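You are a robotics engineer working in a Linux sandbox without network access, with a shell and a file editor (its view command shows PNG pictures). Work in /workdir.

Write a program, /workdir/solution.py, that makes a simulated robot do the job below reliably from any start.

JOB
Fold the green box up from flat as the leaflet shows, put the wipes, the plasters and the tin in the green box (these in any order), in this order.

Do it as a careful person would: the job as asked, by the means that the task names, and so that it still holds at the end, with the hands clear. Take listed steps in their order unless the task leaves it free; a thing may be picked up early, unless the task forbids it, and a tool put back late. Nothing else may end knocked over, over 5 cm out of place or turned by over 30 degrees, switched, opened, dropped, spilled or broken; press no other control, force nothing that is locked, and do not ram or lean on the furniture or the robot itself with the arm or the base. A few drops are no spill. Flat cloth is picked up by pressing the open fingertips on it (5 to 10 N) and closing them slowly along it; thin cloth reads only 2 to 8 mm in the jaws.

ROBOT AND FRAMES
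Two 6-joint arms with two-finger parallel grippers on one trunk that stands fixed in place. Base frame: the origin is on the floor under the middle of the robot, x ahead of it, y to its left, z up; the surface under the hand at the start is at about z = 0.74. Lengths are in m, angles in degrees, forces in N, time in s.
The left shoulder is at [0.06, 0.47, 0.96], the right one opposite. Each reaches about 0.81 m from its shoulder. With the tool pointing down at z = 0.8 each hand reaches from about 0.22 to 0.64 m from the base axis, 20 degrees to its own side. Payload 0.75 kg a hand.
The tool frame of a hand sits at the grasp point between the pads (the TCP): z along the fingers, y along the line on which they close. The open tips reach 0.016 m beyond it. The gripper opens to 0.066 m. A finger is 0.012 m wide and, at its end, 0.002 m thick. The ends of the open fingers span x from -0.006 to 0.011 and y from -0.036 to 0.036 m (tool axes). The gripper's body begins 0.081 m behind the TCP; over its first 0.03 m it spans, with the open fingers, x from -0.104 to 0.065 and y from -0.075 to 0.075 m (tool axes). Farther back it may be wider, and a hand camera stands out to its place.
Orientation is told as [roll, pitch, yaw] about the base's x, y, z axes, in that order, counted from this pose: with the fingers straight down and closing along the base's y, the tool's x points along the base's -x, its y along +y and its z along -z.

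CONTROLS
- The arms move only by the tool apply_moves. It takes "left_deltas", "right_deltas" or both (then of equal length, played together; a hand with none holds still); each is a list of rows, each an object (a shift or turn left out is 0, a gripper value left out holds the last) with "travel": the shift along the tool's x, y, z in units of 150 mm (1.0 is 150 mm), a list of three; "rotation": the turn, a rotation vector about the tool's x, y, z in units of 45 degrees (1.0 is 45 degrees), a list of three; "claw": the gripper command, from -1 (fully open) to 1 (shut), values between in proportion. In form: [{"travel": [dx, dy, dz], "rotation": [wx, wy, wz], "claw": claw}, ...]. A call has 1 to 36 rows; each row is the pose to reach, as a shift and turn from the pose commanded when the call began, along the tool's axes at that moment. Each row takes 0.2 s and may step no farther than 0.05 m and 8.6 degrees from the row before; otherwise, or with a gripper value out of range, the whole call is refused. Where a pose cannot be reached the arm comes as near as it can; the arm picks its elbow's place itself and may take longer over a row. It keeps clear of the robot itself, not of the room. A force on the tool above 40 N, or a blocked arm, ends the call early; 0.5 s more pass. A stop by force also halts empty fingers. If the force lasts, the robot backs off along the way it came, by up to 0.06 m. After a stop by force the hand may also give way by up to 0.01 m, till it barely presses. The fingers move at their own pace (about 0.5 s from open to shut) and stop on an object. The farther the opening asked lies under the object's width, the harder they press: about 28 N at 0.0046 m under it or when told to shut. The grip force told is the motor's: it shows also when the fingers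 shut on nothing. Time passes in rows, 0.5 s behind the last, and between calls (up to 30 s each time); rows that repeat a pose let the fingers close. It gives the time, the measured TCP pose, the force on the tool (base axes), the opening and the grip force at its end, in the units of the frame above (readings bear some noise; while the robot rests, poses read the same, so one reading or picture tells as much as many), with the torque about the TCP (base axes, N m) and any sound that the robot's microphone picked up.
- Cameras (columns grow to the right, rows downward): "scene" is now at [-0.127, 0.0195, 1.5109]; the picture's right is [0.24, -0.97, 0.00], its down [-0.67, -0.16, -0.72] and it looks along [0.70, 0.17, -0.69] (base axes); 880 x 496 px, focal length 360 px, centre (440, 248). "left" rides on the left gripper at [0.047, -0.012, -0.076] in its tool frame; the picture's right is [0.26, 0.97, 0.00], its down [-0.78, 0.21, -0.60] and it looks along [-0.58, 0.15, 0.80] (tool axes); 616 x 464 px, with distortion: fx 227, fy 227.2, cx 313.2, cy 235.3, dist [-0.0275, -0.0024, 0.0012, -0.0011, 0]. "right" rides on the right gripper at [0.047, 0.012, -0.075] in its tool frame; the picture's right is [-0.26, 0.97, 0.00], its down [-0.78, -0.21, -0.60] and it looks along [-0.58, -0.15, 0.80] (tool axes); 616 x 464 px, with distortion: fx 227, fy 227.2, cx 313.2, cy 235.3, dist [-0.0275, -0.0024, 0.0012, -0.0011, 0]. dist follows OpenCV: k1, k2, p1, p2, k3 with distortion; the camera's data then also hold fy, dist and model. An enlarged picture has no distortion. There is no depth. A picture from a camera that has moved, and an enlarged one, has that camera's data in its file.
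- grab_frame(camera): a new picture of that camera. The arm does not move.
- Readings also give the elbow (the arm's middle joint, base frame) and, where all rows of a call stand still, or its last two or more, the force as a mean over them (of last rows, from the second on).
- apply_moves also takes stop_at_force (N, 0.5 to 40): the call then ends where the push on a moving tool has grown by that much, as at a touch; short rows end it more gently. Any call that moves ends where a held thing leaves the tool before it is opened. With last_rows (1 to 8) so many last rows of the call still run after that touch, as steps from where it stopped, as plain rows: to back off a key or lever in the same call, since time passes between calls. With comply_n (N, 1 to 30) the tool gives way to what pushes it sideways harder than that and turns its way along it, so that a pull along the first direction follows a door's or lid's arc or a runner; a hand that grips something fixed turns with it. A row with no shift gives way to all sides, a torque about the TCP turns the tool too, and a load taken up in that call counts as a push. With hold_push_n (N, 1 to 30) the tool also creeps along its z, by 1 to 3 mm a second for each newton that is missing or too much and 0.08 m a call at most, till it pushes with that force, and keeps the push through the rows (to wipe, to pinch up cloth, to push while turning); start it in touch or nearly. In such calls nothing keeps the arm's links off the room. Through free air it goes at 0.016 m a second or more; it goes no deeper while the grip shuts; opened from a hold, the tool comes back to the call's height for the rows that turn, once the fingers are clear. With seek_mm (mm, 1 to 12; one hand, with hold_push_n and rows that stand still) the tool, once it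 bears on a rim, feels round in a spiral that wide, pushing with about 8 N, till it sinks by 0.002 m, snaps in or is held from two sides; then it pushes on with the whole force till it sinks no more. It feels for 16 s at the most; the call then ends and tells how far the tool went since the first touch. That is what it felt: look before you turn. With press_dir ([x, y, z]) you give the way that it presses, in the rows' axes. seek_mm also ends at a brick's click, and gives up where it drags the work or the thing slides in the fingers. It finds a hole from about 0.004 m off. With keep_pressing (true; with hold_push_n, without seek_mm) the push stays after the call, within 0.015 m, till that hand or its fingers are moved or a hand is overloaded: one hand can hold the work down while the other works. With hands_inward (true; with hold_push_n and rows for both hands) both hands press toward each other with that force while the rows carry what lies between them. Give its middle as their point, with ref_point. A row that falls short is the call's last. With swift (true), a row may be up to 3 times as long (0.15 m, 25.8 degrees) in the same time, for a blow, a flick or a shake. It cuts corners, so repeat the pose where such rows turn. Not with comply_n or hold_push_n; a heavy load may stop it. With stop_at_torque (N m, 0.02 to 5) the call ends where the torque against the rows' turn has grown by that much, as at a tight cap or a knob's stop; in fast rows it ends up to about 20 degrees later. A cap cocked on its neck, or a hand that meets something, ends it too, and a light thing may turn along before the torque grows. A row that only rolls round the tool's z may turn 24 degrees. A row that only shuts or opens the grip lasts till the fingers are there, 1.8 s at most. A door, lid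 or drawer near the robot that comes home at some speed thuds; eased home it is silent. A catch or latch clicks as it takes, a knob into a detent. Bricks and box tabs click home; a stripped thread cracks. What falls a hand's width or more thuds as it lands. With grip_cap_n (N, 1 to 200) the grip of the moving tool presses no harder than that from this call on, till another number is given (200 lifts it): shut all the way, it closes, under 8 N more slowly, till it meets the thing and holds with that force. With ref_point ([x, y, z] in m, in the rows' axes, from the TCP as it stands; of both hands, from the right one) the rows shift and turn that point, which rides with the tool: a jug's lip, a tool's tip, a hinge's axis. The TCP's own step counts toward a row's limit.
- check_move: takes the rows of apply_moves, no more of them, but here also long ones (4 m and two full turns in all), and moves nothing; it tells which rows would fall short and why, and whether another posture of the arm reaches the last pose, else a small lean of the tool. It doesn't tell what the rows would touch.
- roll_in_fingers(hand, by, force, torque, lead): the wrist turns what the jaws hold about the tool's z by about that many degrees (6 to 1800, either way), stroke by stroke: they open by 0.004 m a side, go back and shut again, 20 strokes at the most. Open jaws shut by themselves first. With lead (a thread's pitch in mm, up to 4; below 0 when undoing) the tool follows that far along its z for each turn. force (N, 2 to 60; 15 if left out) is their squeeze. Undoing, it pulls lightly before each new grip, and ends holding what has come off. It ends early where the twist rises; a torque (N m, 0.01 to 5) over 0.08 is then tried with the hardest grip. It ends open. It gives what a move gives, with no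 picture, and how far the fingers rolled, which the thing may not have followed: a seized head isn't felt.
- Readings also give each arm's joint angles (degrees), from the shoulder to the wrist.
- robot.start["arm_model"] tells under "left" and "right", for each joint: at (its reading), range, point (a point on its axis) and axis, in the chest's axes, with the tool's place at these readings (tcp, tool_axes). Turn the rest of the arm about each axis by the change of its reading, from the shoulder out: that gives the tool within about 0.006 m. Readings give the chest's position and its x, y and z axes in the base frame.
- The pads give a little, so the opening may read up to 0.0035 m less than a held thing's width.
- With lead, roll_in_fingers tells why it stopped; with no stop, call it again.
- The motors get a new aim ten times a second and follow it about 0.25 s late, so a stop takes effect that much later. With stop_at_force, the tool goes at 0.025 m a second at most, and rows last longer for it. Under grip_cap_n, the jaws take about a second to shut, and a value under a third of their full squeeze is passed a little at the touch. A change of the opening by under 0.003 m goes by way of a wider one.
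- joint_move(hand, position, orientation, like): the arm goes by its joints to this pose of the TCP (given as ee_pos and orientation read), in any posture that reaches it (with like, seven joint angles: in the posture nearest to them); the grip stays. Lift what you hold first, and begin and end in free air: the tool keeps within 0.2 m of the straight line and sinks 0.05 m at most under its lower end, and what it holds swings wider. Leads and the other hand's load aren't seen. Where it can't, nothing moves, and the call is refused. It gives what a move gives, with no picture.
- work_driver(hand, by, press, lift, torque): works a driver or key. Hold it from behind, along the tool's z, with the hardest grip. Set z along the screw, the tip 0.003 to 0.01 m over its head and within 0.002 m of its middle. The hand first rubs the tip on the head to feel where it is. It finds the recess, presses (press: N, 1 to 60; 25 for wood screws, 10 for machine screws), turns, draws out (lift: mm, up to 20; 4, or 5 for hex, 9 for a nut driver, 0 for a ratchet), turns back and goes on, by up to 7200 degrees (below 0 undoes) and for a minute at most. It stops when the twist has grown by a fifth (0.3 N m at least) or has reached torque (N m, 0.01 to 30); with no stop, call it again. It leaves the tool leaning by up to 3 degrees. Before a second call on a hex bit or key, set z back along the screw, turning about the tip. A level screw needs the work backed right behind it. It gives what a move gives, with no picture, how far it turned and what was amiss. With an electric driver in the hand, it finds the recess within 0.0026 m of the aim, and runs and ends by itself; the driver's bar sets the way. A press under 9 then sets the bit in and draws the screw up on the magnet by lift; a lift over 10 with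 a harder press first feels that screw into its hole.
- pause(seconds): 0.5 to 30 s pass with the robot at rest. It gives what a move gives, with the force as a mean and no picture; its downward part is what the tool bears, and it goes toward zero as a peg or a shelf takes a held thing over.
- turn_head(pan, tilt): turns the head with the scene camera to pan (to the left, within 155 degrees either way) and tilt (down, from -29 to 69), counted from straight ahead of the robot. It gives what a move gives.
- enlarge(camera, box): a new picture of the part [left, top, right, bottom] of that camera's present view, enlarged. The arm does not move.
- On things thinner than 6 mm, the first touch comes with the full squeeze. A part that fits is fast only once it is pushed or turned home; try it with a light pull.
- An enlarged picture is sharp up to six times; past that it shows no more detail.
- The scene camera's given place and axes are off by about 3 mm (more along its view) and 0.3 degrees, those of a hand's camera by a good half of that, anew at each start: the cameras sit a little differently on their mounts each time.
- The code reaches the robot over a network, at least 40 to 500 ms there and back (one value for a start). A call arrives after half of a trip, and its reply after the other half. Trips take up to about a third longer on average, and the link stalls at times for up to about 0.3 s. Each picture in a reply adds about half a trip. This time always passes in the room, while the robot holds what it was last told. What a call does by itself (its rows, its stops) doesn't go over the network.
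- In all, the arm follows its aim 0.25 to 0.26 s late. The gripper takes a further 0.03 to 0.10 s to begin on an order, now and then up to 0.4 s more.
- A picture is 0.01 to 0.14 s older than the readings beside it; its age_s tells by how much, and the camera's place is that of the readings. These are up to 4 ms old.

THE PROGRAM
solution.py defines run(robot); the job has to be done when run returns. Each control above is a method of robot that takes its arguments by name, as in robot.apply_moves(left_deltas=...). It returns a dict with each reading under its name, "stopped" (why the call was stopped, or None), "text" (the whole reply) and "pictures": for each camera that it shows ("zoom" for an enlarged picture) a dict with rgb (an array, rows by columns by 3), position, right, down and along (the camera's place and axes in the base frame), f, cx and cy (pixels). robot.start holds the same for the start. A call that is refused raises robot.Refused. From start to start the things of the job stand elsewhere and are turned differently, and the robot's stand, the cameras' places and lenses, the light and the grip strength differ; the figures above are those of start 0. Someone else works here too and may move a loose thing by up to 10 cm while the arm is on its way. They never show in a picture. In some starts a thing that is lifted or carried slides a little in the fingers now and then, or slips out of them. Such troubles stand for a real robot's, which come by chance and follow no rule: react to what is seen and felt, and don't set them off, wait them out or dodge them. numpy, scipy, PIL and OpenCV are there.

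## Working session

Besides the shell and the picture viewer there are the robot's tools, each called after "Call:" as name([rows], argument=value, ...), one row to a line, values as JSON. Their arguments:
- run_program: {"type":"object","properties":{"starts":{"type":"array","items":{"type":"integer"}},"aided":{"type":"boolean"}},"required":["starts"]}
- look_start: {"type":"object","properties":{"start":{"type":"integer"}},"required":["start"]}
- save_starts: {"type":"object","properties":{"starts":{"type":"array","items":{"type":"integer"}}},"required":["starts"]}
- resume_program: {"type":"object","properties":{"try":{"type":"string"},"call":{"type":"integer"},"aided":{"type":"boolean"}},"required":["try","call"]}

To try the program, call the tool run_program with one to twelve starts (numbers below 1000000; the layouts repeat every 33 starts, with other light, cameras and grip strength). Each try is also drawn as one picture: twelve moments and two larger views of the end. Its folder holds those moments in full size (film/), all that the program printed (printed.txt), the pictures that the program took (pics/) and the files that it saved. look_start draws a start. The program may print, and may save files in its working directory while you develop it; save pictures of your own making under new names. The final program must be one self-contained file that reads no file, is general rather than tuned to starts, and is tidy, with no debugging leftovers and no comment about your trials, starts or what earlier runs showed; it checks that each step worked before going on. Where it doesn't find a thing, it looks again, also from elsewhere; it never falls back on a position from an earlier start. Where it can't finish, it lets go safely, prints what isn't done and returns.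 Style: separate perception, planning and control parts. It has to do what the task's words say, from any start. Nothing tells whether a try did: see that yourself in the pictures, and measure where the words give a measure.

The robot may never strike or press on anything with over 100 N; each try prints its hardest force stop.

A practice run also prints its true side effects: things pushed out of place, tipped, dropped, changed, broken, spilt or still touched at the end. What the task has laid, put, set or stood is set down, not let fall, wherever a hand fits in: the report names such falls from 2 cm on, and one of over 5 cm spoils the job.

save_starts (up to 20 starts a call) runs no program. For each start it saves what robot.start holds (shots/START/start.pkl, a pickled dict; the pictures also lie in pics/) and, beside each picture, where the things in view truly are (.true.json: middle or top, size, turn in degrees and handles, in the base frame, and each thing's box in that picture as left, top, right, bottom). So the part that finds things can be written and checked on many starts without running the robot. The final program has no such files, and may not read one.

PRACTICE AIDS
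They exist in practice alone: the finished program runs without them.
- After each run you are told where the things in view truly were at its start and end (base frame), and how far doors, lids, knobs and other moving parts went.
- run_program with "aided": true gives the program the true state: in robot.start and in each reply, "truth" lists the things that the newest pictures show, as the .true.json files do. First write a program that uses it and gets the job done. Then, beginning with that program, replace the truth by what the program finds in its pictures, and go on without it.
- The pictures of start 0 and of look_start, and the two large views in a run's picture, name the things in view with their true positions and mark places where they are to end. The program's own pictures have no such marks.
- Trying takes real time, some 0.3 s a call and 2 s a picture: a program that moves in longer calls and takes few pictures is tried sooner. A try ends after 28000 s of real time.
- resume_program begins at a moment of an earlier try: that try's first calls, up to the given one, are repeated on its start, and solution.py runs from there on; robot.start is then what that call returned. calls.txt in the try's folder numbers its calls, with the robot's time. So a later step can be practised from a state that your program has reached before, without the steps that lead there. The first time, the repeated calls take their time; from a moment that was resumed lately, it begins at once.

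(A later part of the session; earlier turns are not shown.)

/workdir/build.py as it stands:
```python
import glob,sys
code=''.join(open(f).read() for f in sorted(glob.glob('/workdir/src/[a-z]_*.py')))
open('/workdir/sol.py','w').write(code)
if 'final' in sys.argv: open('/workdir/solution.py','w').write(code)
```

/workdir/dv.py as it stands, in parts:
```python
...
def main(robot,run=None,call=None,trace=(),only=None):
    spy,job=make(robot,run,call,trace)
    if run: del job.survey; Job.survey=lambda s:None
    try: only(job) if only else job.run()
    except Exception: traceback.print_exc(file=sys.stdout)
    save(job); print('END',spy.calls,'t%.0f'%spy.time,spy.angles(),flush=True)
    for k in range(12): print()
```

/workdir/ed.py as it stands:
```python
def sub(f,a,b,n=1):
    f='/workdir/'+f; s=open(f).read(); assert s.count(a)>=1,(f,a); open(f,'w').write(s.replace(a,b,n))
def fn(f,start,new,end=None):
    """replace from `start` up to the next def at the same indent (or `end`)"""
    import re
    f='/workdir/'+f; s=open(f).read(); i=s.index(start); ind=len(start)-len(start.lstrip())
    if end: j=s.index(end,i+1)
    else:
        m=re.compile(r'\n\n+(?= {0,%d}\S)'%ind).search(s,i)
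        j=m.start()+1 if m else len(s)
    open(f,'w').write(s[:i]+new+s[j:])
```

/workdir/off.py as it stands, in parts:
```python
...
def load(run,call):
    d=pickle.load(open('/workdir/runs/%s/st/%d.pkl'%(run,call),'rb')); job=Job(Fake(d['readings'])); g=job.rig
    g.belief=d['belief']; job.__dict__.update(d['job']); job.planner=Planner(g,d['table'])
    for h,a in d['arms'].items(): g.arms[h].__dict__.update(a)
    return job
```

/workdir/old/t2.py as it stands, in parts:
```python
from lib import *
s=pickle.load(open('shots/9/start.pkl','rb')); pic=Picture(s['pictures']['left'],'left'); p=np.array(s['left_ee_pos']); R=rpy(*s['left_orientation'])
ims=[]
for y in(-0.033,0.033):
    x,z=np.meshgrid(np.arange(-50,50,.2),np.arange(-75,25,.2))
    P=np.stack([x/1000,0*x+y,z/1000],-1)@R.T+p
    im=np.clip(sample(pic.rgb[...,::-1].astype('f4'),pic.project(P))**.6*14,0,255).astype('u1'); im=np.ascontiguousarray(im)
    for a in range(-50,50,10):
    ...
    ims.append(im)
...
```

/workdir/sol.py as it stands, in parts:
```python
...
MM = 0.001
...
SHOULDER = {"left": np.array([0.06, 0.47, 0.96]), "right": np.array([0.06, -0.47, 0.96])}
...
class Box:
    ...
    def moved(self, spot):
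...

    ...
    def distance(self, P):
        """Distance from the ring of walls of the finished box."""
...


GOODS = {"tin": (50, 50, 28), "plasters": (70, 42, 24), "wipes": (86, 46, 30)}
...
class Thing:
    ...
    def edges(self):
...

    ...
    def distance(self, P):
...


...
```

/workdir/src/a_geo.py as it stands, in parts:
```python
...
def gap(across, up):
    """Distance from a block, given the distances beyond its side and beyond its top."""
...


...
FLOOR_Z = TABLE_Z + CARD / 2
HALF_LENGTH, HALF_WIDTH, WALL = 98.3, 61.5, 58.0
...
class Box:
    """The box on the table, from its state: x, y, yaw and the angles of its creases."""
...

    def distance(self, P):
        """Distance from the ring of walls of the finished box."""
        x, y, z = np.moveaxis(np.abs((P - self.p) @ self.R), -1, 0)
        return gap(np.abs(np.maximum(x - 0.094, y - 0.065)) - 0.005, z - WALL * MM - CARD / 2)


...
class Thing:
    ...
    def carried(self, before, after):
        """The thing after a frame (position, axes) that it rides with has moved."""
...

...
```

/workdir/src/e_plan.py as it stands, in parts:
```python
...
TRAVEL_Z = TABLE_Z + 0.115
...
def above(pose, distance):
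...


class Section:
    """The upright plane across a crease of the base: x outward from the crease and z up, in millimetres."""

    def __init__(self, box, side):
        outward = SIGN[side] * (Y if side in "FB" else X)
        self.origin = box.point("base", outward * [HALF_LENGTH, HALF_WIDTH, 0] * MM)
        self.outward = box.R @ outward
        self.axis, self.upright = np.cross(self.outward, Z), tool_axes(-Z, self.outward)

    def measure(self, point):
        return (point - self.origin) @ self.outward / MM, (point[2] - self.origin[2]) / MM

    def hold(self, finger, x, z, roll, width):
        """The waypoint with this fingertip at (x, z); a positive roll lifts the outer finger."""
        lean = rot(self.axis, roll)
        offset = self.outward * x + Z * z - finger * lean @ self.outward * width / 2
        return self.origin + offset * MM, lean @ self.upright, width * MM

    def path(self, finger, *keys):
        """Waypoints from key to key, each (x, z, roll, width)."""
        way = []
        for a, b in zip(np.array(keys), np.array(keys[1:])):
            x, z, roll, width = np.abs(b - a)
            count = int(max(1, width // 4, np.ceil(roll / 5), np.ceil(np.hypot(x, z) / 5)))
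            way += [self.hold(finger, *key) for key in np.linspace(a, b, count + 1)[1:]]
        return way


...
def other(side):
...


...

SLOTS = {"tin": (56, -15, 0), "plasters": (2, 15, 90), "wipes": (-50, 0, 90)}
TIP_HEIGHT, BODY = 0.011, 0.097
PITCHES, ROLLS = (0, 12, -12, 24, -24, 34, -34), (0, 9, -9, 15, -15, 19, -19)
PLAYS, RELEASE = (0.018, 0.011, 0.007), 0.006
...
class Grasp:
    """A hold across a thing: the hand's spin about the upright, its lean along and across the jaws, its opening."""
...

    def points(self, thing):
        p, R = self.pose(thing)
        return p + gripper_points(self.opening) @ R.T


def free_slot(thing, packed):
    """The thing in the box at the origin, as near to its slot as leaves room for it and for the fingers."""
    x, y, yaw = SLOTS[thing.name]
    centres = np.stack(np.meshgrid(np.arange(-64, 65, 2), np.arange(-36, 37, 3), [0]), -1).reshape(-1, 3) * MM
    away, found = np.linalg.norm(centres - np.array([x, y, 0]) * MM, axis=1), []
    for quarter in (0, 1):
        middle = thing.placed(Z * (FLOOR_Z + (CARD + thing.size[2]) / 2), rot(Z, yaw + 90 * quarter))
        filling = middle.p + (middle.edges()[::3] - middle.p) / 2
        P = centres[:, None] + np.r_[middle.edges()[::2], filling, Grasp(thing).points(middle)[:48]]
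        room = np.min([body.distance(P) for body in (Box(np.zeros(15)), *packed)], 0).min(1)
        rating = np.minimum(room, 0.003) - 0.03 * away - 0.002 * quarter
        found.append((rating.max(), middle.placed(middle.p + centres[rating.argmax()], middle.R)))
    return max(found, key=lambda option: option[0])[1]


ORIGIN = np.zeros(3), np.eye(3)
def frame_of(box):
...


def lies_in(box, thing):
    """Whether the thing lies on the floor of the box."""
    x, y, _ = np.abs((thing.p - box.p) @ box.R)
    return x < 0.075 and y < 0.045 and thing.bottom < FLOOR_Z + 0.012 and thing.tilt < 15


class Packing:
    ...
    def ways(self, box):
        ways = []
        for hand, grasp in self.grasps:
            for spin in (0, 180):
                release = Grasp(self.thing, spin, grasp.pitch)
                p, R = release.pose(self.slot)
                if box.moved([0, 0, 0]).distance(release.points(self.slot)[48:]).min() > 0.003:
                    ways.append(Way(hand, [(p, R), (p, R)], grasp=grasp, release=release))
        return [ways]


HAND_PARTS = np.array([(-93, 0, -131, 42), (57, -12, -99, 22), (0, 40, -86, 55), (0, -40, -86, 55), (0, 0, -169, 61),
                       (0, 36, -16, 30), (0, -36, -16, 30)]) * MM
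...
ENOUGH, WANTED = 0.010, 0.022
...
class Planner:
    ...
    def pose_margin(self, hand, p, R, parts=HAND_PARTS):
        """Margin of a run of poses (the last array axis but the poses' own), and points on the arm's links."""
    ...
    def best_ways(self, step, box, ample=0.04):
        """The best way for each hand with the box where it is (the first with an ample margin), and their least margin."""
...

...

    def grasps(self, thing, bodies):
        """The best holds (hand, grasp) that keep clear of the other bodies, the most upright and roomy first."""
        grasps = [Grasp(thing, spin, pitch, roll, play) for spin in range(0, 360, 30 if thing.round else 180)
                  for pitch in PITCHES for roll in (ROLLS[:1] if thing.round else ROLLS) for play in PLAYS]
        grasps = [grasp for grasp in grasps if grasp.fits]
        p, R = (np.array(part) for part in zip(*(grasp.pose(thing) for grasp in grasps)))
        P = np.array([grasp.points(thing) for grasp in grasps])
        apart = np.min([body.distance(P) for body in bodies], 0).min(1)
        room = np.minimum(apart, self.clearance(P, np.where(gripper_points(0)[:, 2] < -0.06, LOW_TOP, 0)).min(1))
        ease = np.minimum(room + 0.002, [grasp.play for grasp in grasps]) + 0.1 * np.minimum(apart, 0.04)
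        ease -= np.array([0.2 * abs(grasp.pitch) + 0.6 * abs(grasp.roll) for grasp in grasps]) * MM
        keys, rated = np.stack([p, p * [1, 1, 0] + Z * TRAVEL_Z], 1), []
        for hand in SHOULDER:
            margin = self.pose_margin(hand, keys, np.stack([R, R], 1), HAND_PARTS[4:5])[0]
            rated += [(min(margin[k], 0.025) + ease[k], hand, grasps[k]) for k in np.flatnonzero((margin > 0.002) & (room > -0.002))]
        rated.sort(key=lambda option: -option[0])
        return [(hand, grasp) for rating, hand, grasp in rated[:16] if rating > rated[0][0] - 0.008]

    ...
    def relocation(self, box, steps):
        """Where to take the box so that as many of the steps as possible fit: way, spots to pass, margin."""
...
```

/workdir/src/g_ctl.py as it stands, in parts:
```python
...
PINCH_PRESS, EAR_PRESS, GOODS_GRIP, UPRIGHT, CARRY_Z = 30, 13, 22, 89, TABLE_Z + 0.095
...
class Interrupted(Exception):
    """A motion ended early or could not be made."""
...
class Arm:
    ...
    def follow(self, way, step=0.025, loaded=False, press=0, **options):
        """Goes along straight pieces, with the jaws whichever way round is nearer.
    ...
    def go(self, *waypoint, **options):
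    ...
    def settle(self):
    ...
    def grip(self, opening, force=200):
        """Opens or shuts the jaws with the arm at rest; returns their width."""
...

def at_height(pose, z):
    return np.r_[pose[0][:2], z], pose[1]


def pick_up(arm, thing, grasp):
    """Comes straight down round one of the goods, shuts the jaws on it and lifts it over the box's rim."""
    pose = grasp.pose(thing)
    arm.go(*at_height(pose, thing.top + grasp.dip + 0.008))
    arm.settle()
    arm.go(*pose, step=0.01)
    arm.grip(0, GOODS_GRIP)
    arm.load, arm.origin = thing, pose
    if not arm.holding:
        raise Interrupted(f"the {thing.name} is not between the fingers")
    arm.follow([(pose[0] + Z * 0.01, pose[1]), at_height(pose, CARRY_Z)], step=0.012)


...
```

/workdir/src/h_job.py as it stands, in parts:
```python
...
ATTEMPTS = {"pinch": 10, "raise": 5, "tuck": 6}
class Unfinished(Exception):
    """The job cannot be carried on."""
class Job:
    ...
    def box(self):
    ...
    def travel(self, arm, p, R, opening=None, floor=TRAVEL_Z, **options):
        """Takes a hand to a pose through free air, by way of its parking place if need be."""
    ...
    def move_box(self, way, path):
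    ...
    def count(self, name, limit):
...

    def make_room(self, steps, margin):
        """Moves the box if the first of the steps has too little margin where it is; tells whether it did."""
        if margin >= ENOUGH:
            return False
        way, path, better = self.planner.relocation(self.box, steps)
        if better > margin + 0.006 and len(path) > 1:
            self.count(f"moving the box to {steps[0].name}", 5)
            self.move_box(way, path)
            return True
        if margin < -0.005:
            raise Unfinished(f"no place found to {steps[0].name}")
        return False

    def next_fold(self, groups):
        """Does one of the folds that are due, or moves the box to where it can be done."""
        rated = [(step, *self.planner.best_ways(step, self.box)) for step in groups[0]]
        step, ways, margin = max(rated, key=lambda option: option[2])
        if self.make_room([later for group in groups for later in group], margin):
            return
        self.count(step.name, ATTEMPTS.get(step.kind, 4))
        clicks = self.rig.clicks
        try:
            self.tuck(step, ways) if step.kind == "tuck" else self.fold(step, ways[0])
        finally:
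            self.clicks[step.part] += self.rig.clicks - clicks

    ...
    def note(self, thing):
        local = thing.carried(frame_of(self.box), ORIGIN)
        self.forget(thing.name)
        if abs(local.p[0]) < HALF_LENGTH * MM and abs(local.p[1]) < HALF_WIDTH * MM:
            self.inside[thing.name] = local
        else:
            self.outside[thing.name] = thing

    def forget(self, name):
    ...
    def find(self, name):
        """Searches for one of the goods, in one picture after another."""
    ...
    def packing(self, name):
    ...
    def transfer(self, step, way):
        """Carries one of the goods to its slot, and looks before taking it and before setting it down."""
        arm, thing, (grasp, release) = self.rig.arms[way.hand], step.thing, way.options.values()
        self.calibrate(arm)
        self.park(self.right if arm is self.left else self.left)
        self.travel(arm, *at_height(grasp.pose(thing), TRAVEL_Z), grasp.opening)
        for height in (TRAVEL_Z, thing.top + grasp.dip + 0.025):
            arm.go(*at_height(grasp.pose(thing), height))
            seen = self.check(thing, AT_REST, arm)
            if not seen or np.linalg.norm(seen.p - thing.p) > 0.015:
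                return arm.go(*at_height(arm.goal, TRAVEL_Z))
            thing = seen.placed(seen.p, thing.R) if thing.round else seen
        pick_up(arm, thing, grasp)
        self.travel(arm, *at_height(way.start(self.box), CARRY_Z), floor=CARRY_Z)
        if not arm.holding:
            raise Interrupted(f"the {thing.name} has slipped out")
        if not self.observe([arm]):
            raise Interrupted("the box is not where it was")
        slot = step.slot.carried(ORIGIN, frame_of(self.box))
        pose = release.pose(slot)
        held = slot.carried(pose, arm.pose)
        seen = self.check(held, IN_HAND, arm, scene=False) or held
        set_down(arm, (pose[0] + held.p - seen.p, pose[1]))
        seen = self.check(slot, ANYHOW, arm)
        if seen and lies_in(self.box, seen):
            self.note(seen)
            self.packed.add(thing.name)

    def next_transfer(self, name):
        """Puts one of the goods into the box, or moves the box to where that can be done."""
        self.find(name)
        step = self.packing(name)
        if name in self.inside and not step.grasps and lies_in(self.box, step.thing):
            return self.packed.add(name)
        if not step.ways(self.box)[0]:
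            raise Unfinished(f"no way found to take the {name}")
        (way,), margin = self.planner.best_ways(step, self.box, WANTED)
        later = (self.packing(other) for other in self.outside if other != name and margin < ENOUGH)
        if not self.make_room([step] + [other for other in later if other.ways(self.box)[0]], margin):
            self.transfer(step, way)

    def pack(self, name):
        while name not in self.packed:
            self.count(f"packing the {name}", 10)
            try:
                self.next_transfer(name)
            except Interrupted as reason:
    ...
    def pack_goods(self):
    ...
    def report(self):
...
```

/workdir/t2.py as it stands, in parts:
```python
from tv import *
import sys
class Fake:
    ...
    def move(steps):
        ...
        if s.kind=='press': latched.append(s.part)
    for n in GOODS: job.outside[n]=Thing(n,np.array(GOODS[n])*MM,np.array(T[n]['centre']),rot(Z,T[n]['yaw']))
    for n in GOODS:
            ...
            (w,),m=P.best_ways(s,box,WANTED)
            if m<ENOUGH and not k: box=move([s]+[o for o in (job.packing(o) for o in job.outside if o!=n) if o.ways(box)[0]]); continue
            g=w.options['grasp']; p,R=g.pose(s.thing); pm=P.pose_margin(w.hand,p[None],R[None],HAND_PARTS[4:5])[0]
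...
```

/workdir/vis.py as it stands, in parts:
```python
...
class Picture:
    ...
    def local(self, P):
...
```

```bash
cd /workdir; cat > e1.py <<'E'
from ed import *
sub('src/e_plan.py','"tin": (56, -15, 0)','"tin": (56, -12, 0)')
sub('src/e_plan.py','''                if box.moved([0, 0, 0]).distance(release.points(self.slot)[48:]).min() > 0.003:
''','''                if box.moved([0, 0, 0]).distance(release.points(self.slot)).min() > -0.001:
''')
sub('src/e_plan.py','''class Section:''','''def at_height(pose, z, slant=0.0):
    """The pose straight above another, or drawn back a little toward the side that the hand leans to."""
    p, R = pose[:2]
    return p + (z - p[2]) * (Z - slant * R[:, 2] * [1, 1, 0]), R


class Section:''')
sub('src/g_ctl.py','''def at_height(pose, z):
    return np.r_[pose[0][:2], z], pose[1]


''','')
sub('src/e_plan.py','''    def points(self, thing):''','''    def hover(self, thing, z):
        return at_height(self.pose(thing), z, 0.4)

    def points(self, thing):''')
sub('src/e_plan.py','''        p, R = (np.array(part) for part in zip(*(grasp.pose(thing) for grasp in grasps)))
''','''        keys = np.array([(grasp.pose(thing)[0], grasp.hover(thing, TRAVEL_Z)[0]) for grasp in grasps])
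        axes = np.array([[grasp.pose(thing)[1]] * 2 for grasp in grasps])
''')
sub('src/e_plan.py','''        ease -= np.array([0.2 * abs(grasp.pitch) + 0.6 * abs(grasp.roll) for grasp in grasps]) * MM
        keys, rated = np.stack([p, p * [1, 1, 0] + Z * TRAVEL_Z], 1), []
        for hand in SHOULDER:
            margin = self.pose_margin(hand, keys, np.stack([R, R], 1), HAND_PARTS[4:5])[0]
''','''        ease -= np.array([0.2 * abs(grasp.pitch) + 0.5 * abs(grasp.roll) + 12 * bool(grasp.roll) for grasp in grasps]) * MM
        rated = []
        for hand in SHOULDER:
            margin = self.pose_margin(hand, keys, axes, HAND_PARTS[4:5])[0]
''')
sub('src/e_plan.py','''rated[:16] if rating > rated[0][0] - 0.008]''','''rated[:12] if rating > rated[0][0] - 0.008]''')
sub('src/e_plan.py','''        grasps = [Grasp(thing, spin, pitch, roll, play) for spin in range(0, 360, 30 if thing.round else 180)
                  for pitch in PITCHES for roll in (ROLLS[:1] if thing.round else ROLLS) for play in PLAYS]
''','''        plays = PLAYS if min(body.distance(thing.edges()).min() for body in bodies) < 0.025 else PLAYS[:1]
        grasps = [Grasp(thing, spin, pitch, roll, play) for spin in range(0, 360, 30 if thing.round else 180)
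                  for pitch in PITCHES for roll in (ROLLS[:1] if thing.round else ROLLS) for play in plays]
''')
fn('src/g_ctl.py','def pick_up(','''def pick_up(arm, thing, grasp):
    """Comes down round one of the goods, shuts the jaws on it and lifts it over the box's rim."""
    pose = grasp.pose(thing)
    arm.go(*grasp.hover(thing, thing.top + grasp.dip + 0.008))
    arm.settle()
    arm.go(*pose, step=0.01)
    arm.grip(0, GOODS_GRIP)
    arm.load, arm.origin = thing, pose
    if not arm.holding:
        raise Interrupted(f"the {thing.name} is not between the fingers")
    arm.follow([at_height(pose, pose[0][2] + 0.012), grasp.hover(thing, CARRY_Z)], step=0.012)
''')
sub('src/h_job.py','''        self.travel(arm, *at_height(grasp.pose(thing), TRAVEL_Z), grasp.opening)
        for height in (TRAVEL_Z, thing.top + grasp.dip + 0.025):
            arm.go(*at_height(grasp.pose(thing), height))
''','''        self.travel(arm, *grasp.hover(thing, TRAVEL_Z), grasp.opening)
        for height in (TRAVEL_Z, thing.top + grasp.dip + 0.025):
            arm.go(*grasp.hover(thing, height))
''')
sub('src/h_job.py','''                return arm.go(*at_height(arm.goal, TRAVEL_Z))''','''                return arm.go(*grasp.hover(thing, TRAVEL_Z))''')
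fn('src/h_job.py','    def make_room(','''    def make_room(self, steps, margin):
        """Moves the box if the steps have too little margin where it is and more elsewhere; tells whether it did."""
        if margin >= ENOUGH:
            return False
        way, path, better = self.planner.relocation(self.box, steps)
        if better < margin + 0.006 or len(path) < 2:
            return False
        self.count(f"moving the box to {steps[0].name}", 5)
        self.move_box(way, path)
        return True
''')
sub('src/h_job.py','''            return
        self.count(step.name, ATTEMPTS''','''            return
        if margin < -0.005:
            raise Unfinished(f"no place found to {step.name}")
        self.count(step.name, ATTEMPTS''')
fn('src/h_job.py','    def next_transfer(','''    def next_transfer(self, name):
        """Puts one of the goods into the box, or moves the box to where that and what follows can be done."""
        self.find(name)
        step = self.packing(name)
        if not step.ways(self.box)[0]:
            if lies_in(self.box, step.thing):
                return self.packed.add(name)
            raise Unfinished(f"no way found to take the {name}")
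        later = [self.packing(other) for other in self.outside if other != name]
        steps = [step] + [other for other in later if other.ways(self.box)[0]]
        ways, margins = zip(*(self.planner.best_ways(other, self.box, WANTED) for other in steps))
        first = not self.inside and not self.attempts[f"moving the box to {step.name}"]
        if self.make_room(steps, min(margins) if first else margins[0]):
            return
        if margins[0] < -0.005:
            raise Unfinished(f"no place found to {step.name}")
        self.transfer(step, ways[0][0])
''')
sub('t2.py','''            if m<ENOUGH and not k: box=move([s]+[o for o in (job.packing(o) for o in job.outside if o!=n) if o.ways(box)[0]]); continue''','''            steps=[s]+[o for o in (job.packing(o) for o in job.outside if o!=n) if o.ways(box)[0]]
            if (m if job.inside else min(P.best_ways(o,box)[1] for o in steps))<ENOUGH and not k: box=move(steps); continue''')
sub('t2.py','''    for n in GOODS: job.outside''','''    if 'g' in os.environ.get('ONLY',''): out=[]
    for n in GOODS: job.outside''')
sub('t2.py','import sys','import sys,os')
E
python3 e1.py; python3 build.py; export ONLY=g
(python3 t2.py 0 2 4 6 8 10 12 14 16 18 20 22 24 26 28 30 32 > /tmp/a.txt 2>&1 &  python3 t2.py 1 3 5 7 9 11 13 15 17 19 21 23 25 27 29 31 > /tmp/b.txt 2>&1; wait); sort -n /tmp/a.txt /tmp/b.txt
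```

```text
0 4s t:l s270 p12 r0 m33/22 (56,-12) p:l s0 p-12 r0 m63/22 (2,15) w:l s0 p-12 r0 m62/22 (-46,-36)
1 5s t:l s150 p12 r0 m29/22 (56,-12) p:l s180 p12 r0 m25/22 (2,15) w:l s0 p-24 r0 m37/22 (-46,-36)
2 8s >F(0.31,0.04,-33 m42) t:r s90 p0 r0 m32/22 (56,-12) p:r s180 p-12 r0 m40/22 (2,15) w:l s180 p-24 r0 m12/22 (-46,-36)
3 9s >F(0.32,0.12,23 m42) t:l s0 p-34 r0 m34/22 (56,-12) p:l s0 p-34 r0 m32/22 (2,15) w:r s0 p12 r0 m49/22 (-46,-36)
4 5s t:r s90 p-34 r0 m39/22 (56,-12) p:l s180 p24 r0 m19/21 (2,15) w:r s0 p0 r0 m79/22 (-46,-36)
5 8s >F(0.35,0.11,8 m40) t:l s0 p-34 r0 m40/22 (56,-12) p:l s0 p-24 r0 m25/22 (2,15) w:r s0 p12 r0 m55/22 (-46,-36)
6 8s >F(0.39,0.04,-62 m41) t:r s90 p0 r0 m80/22 (56,-12) p:r s0 p12 r0 m65/22 (2,15) w:r s0 p12 r0 m45/22 (-46,-36)
7 9s >F(0.35,0.04,295 m43) t:r s90 p0 r0 m76/22 (56,-12) p:r s0 p12 r0 m49/22 (2,15) w:r s0 p-12 r0 m64/22 (-46,-36)
8 8s >F(0.33,0.12,12 m43) t:l s0 p-34 r0 m36/22 (56,-12) p:l s0 p-24 r0 m23/22 (2,15) w:r s0 p12 r0 m58/22 (-46,-36)
9 6s >F(0.32,0.03,-75 m41) t:r s90 p-24 r0 m24/22 (56,-12) p:r s180 p12 r0 m31/22 (2,15) w:r s0 p-12 r0 m80/22 (-46,-36)
10 9s >F(0.32,0.05,295 m40) t:r s90 p0 r0 m62/22 (56,-12) p:r s0 p12 r0 m37/22 (2,15) w:r s0 p-12 r0 m54/22 (-46,-36)
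11 4s t:l s0 p-34 r0 m27/22 (56,-12) p:l s0 p-24 r0 m24/22 (2,15) w:l s0 p-24 r0 m32/22 (-46,-36)
12 4s t:l s0 p-24 r0 m24/22 (56,-12) p:l s0 p-24 r0 m28/22 (2,15) w:l s0 p-24 r0 m20/22 (-46,-36)
13 8s >F(0.32,0.06,92 m43) t:r s270 p24 r0 m27/22 (56,-12) p:r s0 p-12 r0 m32/22 (2,15) w:r s0 p0 r0 m78/22 (-46,-36)
14 9s >F(0.35,0.00,288 m40) t:r s270 p0 r0 m78/22 (56,-12) p:r s0 p0 r0 m24/22 (2,15) w:r s0 p0 r19 m9/22 (-46,-36)
15 7s >F(0.41,0.01,-68 m42) t:r s90 p0 r0 m45/22 (56,-12) p:r s0 p12 r0 m81/22 (2,15) w:r s0 p12 r0 m58/22 (-46,-36)
16 4s t:l s330 p-24 r0 m37/22 (56,-12) p:l s0 p-24 r0 m41/22 (2,15) w:l s0 p-24 r0 m26/22 (-46,-36)
17 5s t:l s150 p12 r0 m33/22 (56,-12) p:l s0 p-12 r0 m42/22 (2,15) w:l s0 p-12 r0 m38/22 (-46,-36)
18 9s >F(0.33,0.12,9 m43) t:l s0 p-24 r0 m26/22 (56,-12) p:l s0 p-24 r0 m29/22 (2,15) w:r s0 p12 r0 m60/22 (-46,-36)
19 8s >F(0.33,0.05,295 m41) t:r s90 p-24 r0 m21/22 (56,-12) p:r s180 p-12 r0 m23/22 (2,15) w:r s0 p-12 r0 m75/22 (-46,-36)
20 8s >F(0.31,0.11,157 m44) t:l s150 p34 r0 m27/22 (56,-12) p:l s0 p-34 r0 m40/22 (2,15) w:r s180 p-24 r0 m55/13 (-46,-36)
21 8s >F(0.34,0.11,13 m43) t:l s180 p34 r0 m15/22 (56,-12) p:l s0 p-34 r0 m19/22 (2,15) w:r s0 p12 r0 m51/22 (-46,-36)
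22 7s >F(0.34,0.10,-376 m42) t:l s0 p-34 r0 m17/22 (56,-12) p:l s0 p-34 r0 m18/22 (2,15) w:r s0 p-12 r0 m48/22 (-46,-36)
23 8s >F(0.37,0.03,184 m42) t:r s90 p-24 r0 m31/22 (56,-12) p:r s180 p0 r0 m35/22 (2,15) w:r s0 p24 r0 m69/22 (-46,-36)
24 8s t:r s90 p-24 r0 m22/22 (56,-12) p:r s0 p-12 r0 m23/22 (2,15) >F(0.35,0.03,-432 m41) w:r s0 p-12 r0 m77/22 (-46,-36)
25 10s >F(0.35,0.07,127 m30) t:l s180 p34 r0 m11/22 (56,-12) p:l s0 p-34 r0 m18/22 (2,15) >F(0.37,0.07,-38 m38) w:r s0 p12 r-9 m30/22 (-46,-36)
26 8s >F(0.32,0.05,102 m42) t:r s90 p-34 r0 m40/22 (56,-12) p:r s180 p0 r0 m24/22 (2,15) w:r s0 p0 r0 m80/22 (-46,-36)
27 4s t:l s150 p24 r0 m27/22 (56,-12) p:l s0 p-24 r0 m42/22 (2,15) w:l s0 p-24 r0 m36/22 (-46,-36)
28 8s >F(0.34,0.04,296 m43) t:r s90 p-24 r0 m17/22 (56,-12) p:r s180 p12 r0 m23/22 (2,15) w:r s0 p-12 r0 m77/22 (-46,-36)
29 6s >F(0.33,0.12,-96 m44) t:r s270 p-12 r0 m77/22 (56,-12) p:l s180 p-34 r0 m33/22 (2,15) NOGRASP wipes
30 8s >F(0.36,0.03,-174 m43) t:r s90 p-24 r0 m20/22 (56,-12) p:r s0 p-24 r0 m28/22 (2,15) w:r s0 p24 r0 m62/22 (-46,-36)
31 5s t:l s90 p0 r0 m47/22 (56,-12) p:l s0 p0 r0 m45/22 (2,15) w:l s0 p0 r0 m36/22 (-46,-36)
32 7s t:l s0 p-34 r0 m37/22 (56,-12) p:l s0 p-34 r0 m35/22 (2,15) >F(0.33,0.09,-266 m40) w:r s0 p24 r0 m45/22 (-46,-36)
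```

```bash
cd /workdir; cat > e1.py <<'E'
from ed import *
fn('src/a_geo.py','    def distance(self, P):\n        """Distance from the ring','''    def room_inside(self, P):
        """How far within the walls of the finished box the points lie, seen from above."""
        x, y, _ = np.moveaxis(np.abs((P - self.p) @ self.R), -1, 0)
        return np.minimum(0.089 - x, 0.060 - y)

    def distance(self, P):
        """Distance from the ring of walls of the finished box."""
        return gap(np.abs(self.room_inside(P) + 0.005) - 0.005, P[..., 2] - FLOOR_Z - WALL * MM)
''',end='\n\nGOODS')
sub('src/e_plan.py','''Grasp(thing).points(middle)[:48]]
        room = np.min([body.distance(P) for body in (Box(np.zeros(15)), *packed)], 0).min(1)
''','''Grasp(thing).points(middle)[:42]]
        room = np.min([Box(np.zeros(15)).room_inside(P)] + [body.distance(P) for body in packed], 0).min(1)
''')
sub('src/e_plan.py','''    x, y, _ = np.abs((thing.p - box.p) @ box.R)
    return x < 0.075 and y < 0.045 and thing.bottom''','''    return box.room_inside(thing.p) > 0.014 and thing.bottom''')
sub('src/h_job.py','''        local = thing.carried(frame_of(self.box), ORIGIN)
        self.forget(thing.name)
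        if abs(local.p[0]) < HALF_LENGTH * MM and abs(local.p[1]) < HALF_WIDTH * MM:
            self.inside[thing.name] = local
''','''        self.forget(thing.name)
        if self.box.room_inside(thing.p) > 0:
            self.inside[thing.name] = thing.carried(frame_of(self.box), ORIGIN)
''')
E
python3 e1.py; python3 build.py; export ONLY=g
(python3 t2.py 2 14 20 > /tmp/a.txt 2>&1 &  python3 t2.py 25 29 9  > /tmp/b.txt 2>&1; wait); sort -n /tmp/a.txt /tmp/b.txt
cat > solution.py <<'E'
import sys; sys.path.insert(0,'/workdir')
import dv,sol
def only(job):
    job.clicks.update(L=2,R=2); job.pack_goods(); job.report()
def run(robot): dv.main(robot,'059_start9',424,only=only)
E
grep -n "" runs/059_start9/calls.txt | tail -3; ls runs/059_start9/st runs/060_start14/st
```

```text
2 8s >F(0.31,0.04,-33 m42) t:r s90 p0 r0 m32/22 (56,-12) p:r s180 p-12 r0 m40/22 (2,15) NOGRASP wipes
9 6s >F(0.32,0.04,-75 m41) t:r s90 p-24 r0 m24/22 (56,-12) p:r s180 p12 r0 m31/22 (2,15) w:r s180 p-24 r0 m69/22 (-48,0)
14 9s >F(0.35,0.00,288 m41) t:r s270 p0 r0 m78/22 (56,-12) p:r s0 p0 r0 m24/22 (2,15) w:r s180 p-12 r-19 m4/22 (-48,0)
20 7s >F(0.31,0.11,172 m42) t:l s150 p34 r0 m27/22 (56,-12) p:l s0 p-34 r0 m40/22 (2,15) w:r s0 p24 r0 m53/22 (-48,0)
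25 10s >F(0.38,0.18,22 m43) t:l s180 p34 r0 m11/22 (56,-12) p:l s0 p-34 r0 m18/22 (2,15) >F(0.37,0.07,127 m33) w:r s0 p12 r-9 m30/22 (-48,0)
29 6s >F(0.33,0.12,-96 m44) t:r s270 p-12 r0 m77/22 (56,-12) p:l s180 p-34 r0 m33/22 (2,15) NOGRASP wipes
422:422 673.7 s apply_moves
423:423 673.9 s enlarge
424:424 674.4 s grab_frame
runs/059_start9/st:
411.pkl
424.pkl

runs/060_start14/st:
104.pkl
119.pkl
132.pkl
148.pkl
160.pkl
175.pkl
187.pkl
19.pkl
203.pkl
219.pkl
234.pkl
248.pkl
262.pkl
276.pkl
289.pkl
301.pkl
315.pkl
329.pkl
34.pkl
342.pkl
409.pkl
422.pkl
459.pkl
49.pkl
65.pkl
77.pkl
92.pkl
```

```bash
cd /workdir; cat > e1.py <<'E'
from ed import *
sub('src/e_plan.py','''SLOTS = {"tin": (56, -12, 0), "plasters": (2, 15, 90), "wipes": (-50, 0, 90)}''','''SLOTS = {"tin": (58, -12, 0), "plasters": (5, 15, 90), "wipes": (-47, 0, 90)}''')
sub('src/e_plan.py','''release.points(self.slot)).min() > -0.001:''','''release.points(self.slot)).min() > -0.003:''')
E
python3 e1.py; python3 build.py; export ONLY=g
(python3 t2.py 2 14 21 > /tmp/a.txt 2>&1 &  python3 t2.py 25 29 9  > /tmp/b.txt 2>&1; wait); sort -n /tmp/a.txt /tmp/b.txt
```

```text
2 8s >F(0.31,0.04,-33 m42) t:r s90 p0 r0 m32/22 (58,-12) p:r s180 p-12 r0 m40/22 (4,15) w:l s180 p-34 r0 m34/22 (-48,0)
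9 6s >F(0.32,0.04,-75 m41) t:r s90 p-24 r0 m24/22 (58,-12) p:r s180 p12 r0 m31/22 (4,15) w:r s180 p-24 r0 m69/22 (-48,0)
14 10s >F(0.35,0.00,288 m41) t:r s270 p0 r0 m78/22 (58,-12) p:r s0 p0 r0 m24/22 (4,15) w:r s180 p-12 r-19 m4/22 (-48,0)
21 8s >F(0.34,0.11,13 m42) t:l s180 p34 r0 m15/22 (58,-12) p:l s0 p-34 r0 m19/22 (4,15) w:r s0 p24 r0 m45/22 (-48,0)
25 8s >F(0.38,0.18,22 m43) t:l s180 p34 r0 m11/22 (58,-12) p:l s0 p-34 r0 m18/22 (4,15) w:l s0 p-34 r0 m16/22 (-48,0)
29 6s >F(0.35,0.10,-81 m41) t:r s270 p-12 r0 m77/22 (58,-12) p:l s180 p-34 r0 m33/22 (4,15) w:l s180 p-34 r0 m28/22 (-48,0)
```

Call:
resume_program(try="059_start9", call=424, aided=true)

```text
start 9: the program ran to its end; ended at 1755 s after 650 calls; force stops 0; side effects: none; picture: runs/064_start9/film.png
truly, at the start (base frame, m): green box middle [0.352, 0.179, 0.741], turned -60.0 degrees; wipes middle [0.447, -0.154, 0.762], turned -46.0 degrees; green box inside top [0.356, 0.181, 0.743], turned -60.0 degrees; plasters middle [0.501, -0.095, 0.759], turned -42.0 degrees; tin middle [0.555, -0.036, 0.761], turned -42.0 degrees; green box front wall middle [0.273, 0.134, 0.741], turned to 0.0 degrees (shut 90.0, open 0.0); green box right front ear middle [0.335, 0.028, 0.741], turned to 0.0 degrees (shut 90.0, open 0.0); green box left outer wall middle [0.289, 0.289, 0.741], turned to 0.0 degrees (shut 90.0, open 0.0); green box left front ear middle [0.214, 0.24, 0.741], turned to 0.0 degrees (shut 90.0, open 0.0); green box right inner wall middle [0.447, 0.012, 0.741], turned to 0.0 degrees (shut 90.0, open 0.0); green box back wall middle [0.431, 0.224, 0.741], turned to 0.0 degrees (shut 90.0, open 0.0); small bamboo board middle [0.504, -0.091, 0.743],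 turned -42.0 degrees; green box left wall top middle [0.273, 0.317, 0.741], turned to 0.0 degrees (shut 90.0, open 0.0); green box right wall top middle [0.431, 0.04, 0.741], turned to 0.0 degrees (shut 90.0, open 0.0); green box right outer wall middle [0.415, 0.068, 0.741], turned to 0.0 degrees (shut 90.0, open 0.0); green box left back ear middle [0.369, 0.329, 0.741], turned to 0.0 degrees (shut 90.0, open 0.0)
truly, at the end (base frame, m): green box middle [0.348, 0.045, 0.741], turned 24.0 degrees; wipes middle [0.495, -0.095, 0.762], turned -51.0 degrees; green box inside top [0.346, 0.049, 0.743], turned 24.0 degrees; plasters middle [0.548, -0.073, 0.759], turned -54.0 degrees; tin middle [0.556, -0.01, 0.761], turned 20.0 degrees; box leaflet middle [0.473, 0.589, 0.873], turned -40.0 degrees
truly, parts that move: green box front wall turns from 90 (shut) to 0 (open) degrees: 0 at the start, 0 to 84.7 on the way, 84.7 at the end; green box right front ear turns from 90 (shut) to 0 (open) degrees: 0 at the start, 0 to 89.5 on the way, 89.5 at the end; green box left outer wall turns from 90 (shut) to 0 (open) degrees: 0 at the start, 0 to 89.6 on the way, 89.6 at the end; green box left front ear turns from 90 (shut) to 0 (open) degrees: 0 at the start, 0 to 89.5 on the way, 89.5 at the end; green box right inner wall turns from 90 (shut) to 0 (open) degrees: 0 at the start, 0 to 99.4 on the way, 98.4 at the end; green box back wall turns from 90 (shut) to 0 (open) degrees: 0 at the start, 0 to 84.7 on the way, 84.7 at the end; green box left wall top turns from 90 (shut) to 0 (open) degrees: 0 at the start, 0 to 80.1 on the way, 80.1 at the end; green box right wall top turns from 90 (shut) to 0 (open) degrees: 0 at the start, 0 to 80.8 on the way, 80.8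 at the end
s s175 d0.10 err -0.3 0.1 0.0 F+3
   see 966 sl s170 d0.23 B err -0.4 0.1 0.1 F+3
   find 968 wipes s 0.39 [209.6 191.2  -3.4] y+15
   find 969 wipes s 0.44 [-27.1   2.8  -2.9] y+90
   find 970 wipes s 1.00 [ 1.9  1.8 -3.4] y+0
966 t1584 pack wipes right spin0 p0 r19 w64 slot[-44.   0.] | (348,45,24) F85 LF90? RF90 B85 LB90 RB90 Lo90 Lt80 Li99 Ro90 Rt81 Ri98
   rest 974 wipes r 1.00 [-0.4  1.6 -1.2] y+0
   rest 976 wipes r 1.00 [-0.4  1.1 -0.5] y+0
Step interrupted: the wipes is not between the fingers
   see 988 s s139 d0.24 LB L err 0.7 -3.5 0.1 F+5 B-4
   see 991 sl s170 d0.27 LB L err 0.3 -4.4 0.3 F+5 B-4
   see 995 s s174 d0.10 err -0.4 -0.1 0.0 F+3
   see 998 sl s178 d0.21 B err -0.5 0.0 0.1 F+3
   find 1000 wipes s 0.48 [205.3 186.7  -3.4] y+16
   find 1001 wipes s 0.42 [-26.4   3.7  -2.9] y-90
   find 1002 wipes s 1.00 [ 2.6  2.  -3.4] y+1
998 t1637 pack wipes right spin0 p0 r19 w64 slot[-44.   0.] | (348,45,24) F85 LF90? RF90 B85 LB90 RB90 Lo90 Lt80 Li99 Ro90 Rt81 Ri98
   rest 1006 wipes r 1.00 [ 0.2  1.7 -1.2] y+1
   rest 1008 wipes r 1.00 [-0.2  1.8 -0.8] y+0
Step interrupted: the wipes is not between the fingers
   see 1020 s s139 d0.24 LB L err 0.6 -3.4 0.1 F+5 B-4
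   see 1023 sl s161 d0.30 LB L err 0.1 -4.4 0.3 F+5 B-4
   see 1027 s s171 d0.12 err -0.5 0.0 0.0 F+3
   see 1030 sl s181 d0.20 L err -0.5 0.1 0.1 F+3
   find 1032 wipes s 0.39 [202.5 181.8  -3.3] y+19
   find 1033 wipes s 1.00 [ 1.8  1.5 -3.4] y+0
1030 t1690 pack wipes right spin0 p0 r19 w64 slot[-44.   0.] | (348,45,24) F85 LF90? RF90 B85 LB90 RB90 Lo90 Lt80 Li99 Ro90 Rt81 Ri98
   rest 1037 wipes r 1.00 [-0.2  1.3 -1.3] y+0
   rest 1039 wipes r 0.97 [-0.5  1.2 -0.8] y-0
Step interrupted: the wipes is not between the fingers
   see 1051 s s138 d0.24 LB L err 0.5 -3.5 0.1 F+5 B-4
   see 1054 sl s169 d0.28 LB L err 0.0 -4.5 0.3 F+5 B-4
   see 1058 s s175 d0.09 err -0.6 0.1 0.1 F+3
   see 1061 sl s168 d0.23 B err -0.6 0.1 0.1 F+3
Left for now: gave up on: packing the wipes
   see 1063 s s174 d0.10 err -0.6 0.1 0.1 F+3
   find 1065 tin s 1.00 [ 2.9  2.5 -3.7] y+0
   find 1067 plasters s 0.68 [ 1.9  2.7 -3.1] y+1
   find 1070 plasters s 0.73 [ 2.7  0.4 -3.3] y+2
   find 1072 wipes s 0.21 [199.9 171.5  -3.3] y+20
   find 1073 wipes s 0.50 [ 1.5  0.5 -2.6] y-0
   find 1074 wipes s 1.00 [ 3.2 -0.4 -3.8] y+0
Not done: putting the tin in; putting the plasters in; putting the wipes in
END 1074 t1752 (348,45,24) F85? LF90? RF90? B85? LB90? RB90? Lo90? Lt80? Li99? Ro90? Rt81? Ri98?
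```

```bash
cd /workdir; grep -v "^   see" runs/064_start9/printed.txt | cut -c1-150 | head -40; grep -m12 "see" runs/064_start9/printed.txt; sed -n 440,475p runs/064_start9/calls.txt | cut -c1-150
```

```text
   find 429 tin s 1.00 [ 4.8  0.8 -3.6] y+0
   find 431 plasters s 1.00 [ 3.7  0.4 -3.2] y+0
   find 433 wipes s 0.31 [246.3 207.5  -3.3] y+81
   find 434 wipes s 0.38 [-9.2  5.2  5.4] y-8
   find 435 wipes s 0.98 [ 3.6 -0.3 -3.3] y+1
   find 437 tin s 1.00 [ 4.8  0.8 -3.6] y+0
435 t680 move {'wall': 'B'} -> [349.  47.  24.] | (348,75,54) F85? LF90? RF90? B85? LB90? RB90? Lo90? Lt80? Li99? Ro90? Rt81? Ri98?
   find 451 tin s 1.00 [ 4.8  0.8 -3.6] y+0
449 t704 pack tin right spin60 p-34 r0 w66 slot[ 58. -12.] | (348,45,24) F85 LF90? RF90 B85 LB90 RB90 Lo90 Lt80 Li99 Ro90 Rt81 Ri98
  calib right [ 0.1 -0.1  0.   0.4 -1.9 -1.6 -4.9 -0.6  2.9  0.   0.1  0. ]
   rest 455 tin r 1.00 [ 2.2  6.  -5.3] y+0
   rest 457 tin r 1.00 [ 3.4  6.6 -4.4] y+0
Step interrupted: the tin is not between the fingers
   find 481 tin s 1.00 [ 5.5  1.2 -3.6] y+0
479 t754 pack tin right spin210 p24 r0 w66 slot[ 58. -12.] | (348,45,24) F85 LF90? RF90 B85 LB90 RB90 Lo90 Lt80 Li99 Ro90 Rt81 Ri98
   rest 486 tin r 1.00 [ 0.4  2.3 -6.7] y+0
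   rest 488 tin r 0.94 [ 0.3  2.  -7.6] y+0
Step interrupted: the tin is not between the fingers
   find 513 tin s 1.00 [ 4.8  1.3 -3.6] y+0
511 t816 pack tin right spin60 p-24 r0 w66 slot[ 58. -12.] | (348,45,24) F85 LF90? RF90 B85 LB90 RB90 Lo90 Lt80 Li99 Ro90 Rt81 Ri98
   rest 517 tin r 1.00 [ 2.2  4.  -5.2] y+0
   rest 519 tin r 1.00 [ 2.7  4.3 -4.9] y+0
Step interrupted: the tin is not between the fingers
   find 543 tin s 1.00 [ 5.1  0.9 -3.6] y+0
541 t865 pack tin right spin240 p24 r0 w66 slot[ 58. -12.] | (348,45,24) F85 LF90? RF90 B85 LB90 RB90 Lo90 Lt80 Li99 Ro90 Rt81 Ri98
   rest 547 tin r 1.00 [ 0.4  0.8 -6.4] y+0
   rest 549 tin r 1.00 [ 0.1  0.5 -7. ] y+0
Step interrupted: the tin is not between the fingers
   find 573 tin s 1.00 [ 4.5  1.1 -3.6] y+0
571 t916 pack tin right spin270 p24 r0 w66 slot[ 58. -12.] | (348,45,24) F85 LF90? RF90 B85 LB90 RB90 Lo90 Lt80 Li99 Ro90 Rt81 Ri98
   rest 577 tin r 1.00 [-0.4  1.1 -6. ] y+0
   rest 579 tin r 0.96 [-0.5 -0.  -6.8] y+0
Step interrupted: the tin is not between the fingers
   find 603 tin s 1.00 [ 4.6  1.7 -3.6] y+0
601 t965 pack tin right spin90 p-24 r0 w66 slot[ 58. -12.] | (348,45,24) F85 LF90 RF90? B85 LB90 RB90 Lo90 Lt80 Li99 Ro90 Rt81 Ri98
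   rest 607 tin r 1.00 [ 0.9  4.6 -4.3] y+0
   rest 609 tin r 1.00 [ 1.1  4.7 -4.3] y+0
Step interrupted: the tin is not between the fingers
   find 633 tin s 1.00 [ 4.3  1.  -3.6] y+0
631 t1015 pack tin right spin90 p-24 r0 w66 slot[ 58. -12.] | (348,45,24) F85 LF90? RF90 B85 LB90 RB90 Lo90 Lt80 Li99 Ro90 Rt81 Ri98
   see 427 s s215 d0.07 err 0.8 1.7 -0.4 
   see 440 sl s160 d0.21 B err 0.8 1.7 -0.3 
   see 449 sl s98 d0.47 LB RB B err 0.6 1.1 0.2 
   see 469 s s139 d0.24 LB L err 2.4 -2.9 -0.2 F+5 B-4
   see 472 sl s170 d0.26 LB L err 2.5 -3.4 -0.1 F+5 B-4
   see 476 s s176 d0.10 err 1.9 -0.4 -0.2 F+3
   see 479 sl s159 d0.28 B err 1.8 -0.8 -0.1 F+3
   see 501 s s134 d0.26 LB L err 2.5 -3.1 -0.1 F+5 B-4
   see 504 sl s168 d0.28 LB L err 2.3 -3.9 0.0 F+5 B-4
   see 508 s s170 d0.12 err 1.7 -0.8 -0.1 F+3
   see 511 sl s155 d0.30 B err 1.5 -0.7 -0.1 F+3
   see 531 s s138 d0.24 LB L err 2.4 -3.4 -0.1 F+5 B-4
440 694.1 s grab_frame
441 696.0 s apply_moves
442 697.2 s apply_moves
443 698.1 s apply_moves
444 699.3 s apply_moves
445 701.3 s apply_moves
446 702.5 s apply_moves
447 704.0 s apply_moves
448 704.3 s enlarge
449 704.7 s grab_frame
450 705.2 s grab_frame
451 705.6 s enlarge
452 711.5 s apply_moves
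453 715.8 s apply_moves
454 716.8 s apply_moves
455 717.0 s grab_frame
456 718.5 s apply_moves
457 718.8 s grab_frame
458 720.0 s apply_moves
459 720.9 s apply_moves
460 721.9 s apply_moves
461 723.3 s apply_moves
462 726.0 s apply_moves
463 727.6 s apply_moves
464 728.8 s apply_moves
465 730.4 s apply_moves
466 734.8 s apply_moves
467 736.0 s turn_head
468 736.3 s grab_frame
469 736.8 s enlarge
470 741.6 s apply_moves
471 741.8 s enlarge
472 742.2 s grab_frame
473 747.0 s apply_moves
474 748.6 s turn_head
475 748.9 s grab_frame
```

```bash
cd /workdir; cat > solution.py <<'E'
import sys; sys.path.insert(0,'/workdir')
import dv,sol
def only(job):
    try: job.next_transfer('tin')
    except sol.Interrupted as e: print(e)
    print(job.right.width, job.right.load and job.right.load.size, job.rig.readings['text'])
def run(robot): dv.main(robot,'064_start9',449,trace=('pack',),only=only)
E
head -3 runs/064_start9/calls.txt
```

```text
1 0.9 s joint_move
2 1.9 s apply_moves
3 5.1 s apply_moves
```

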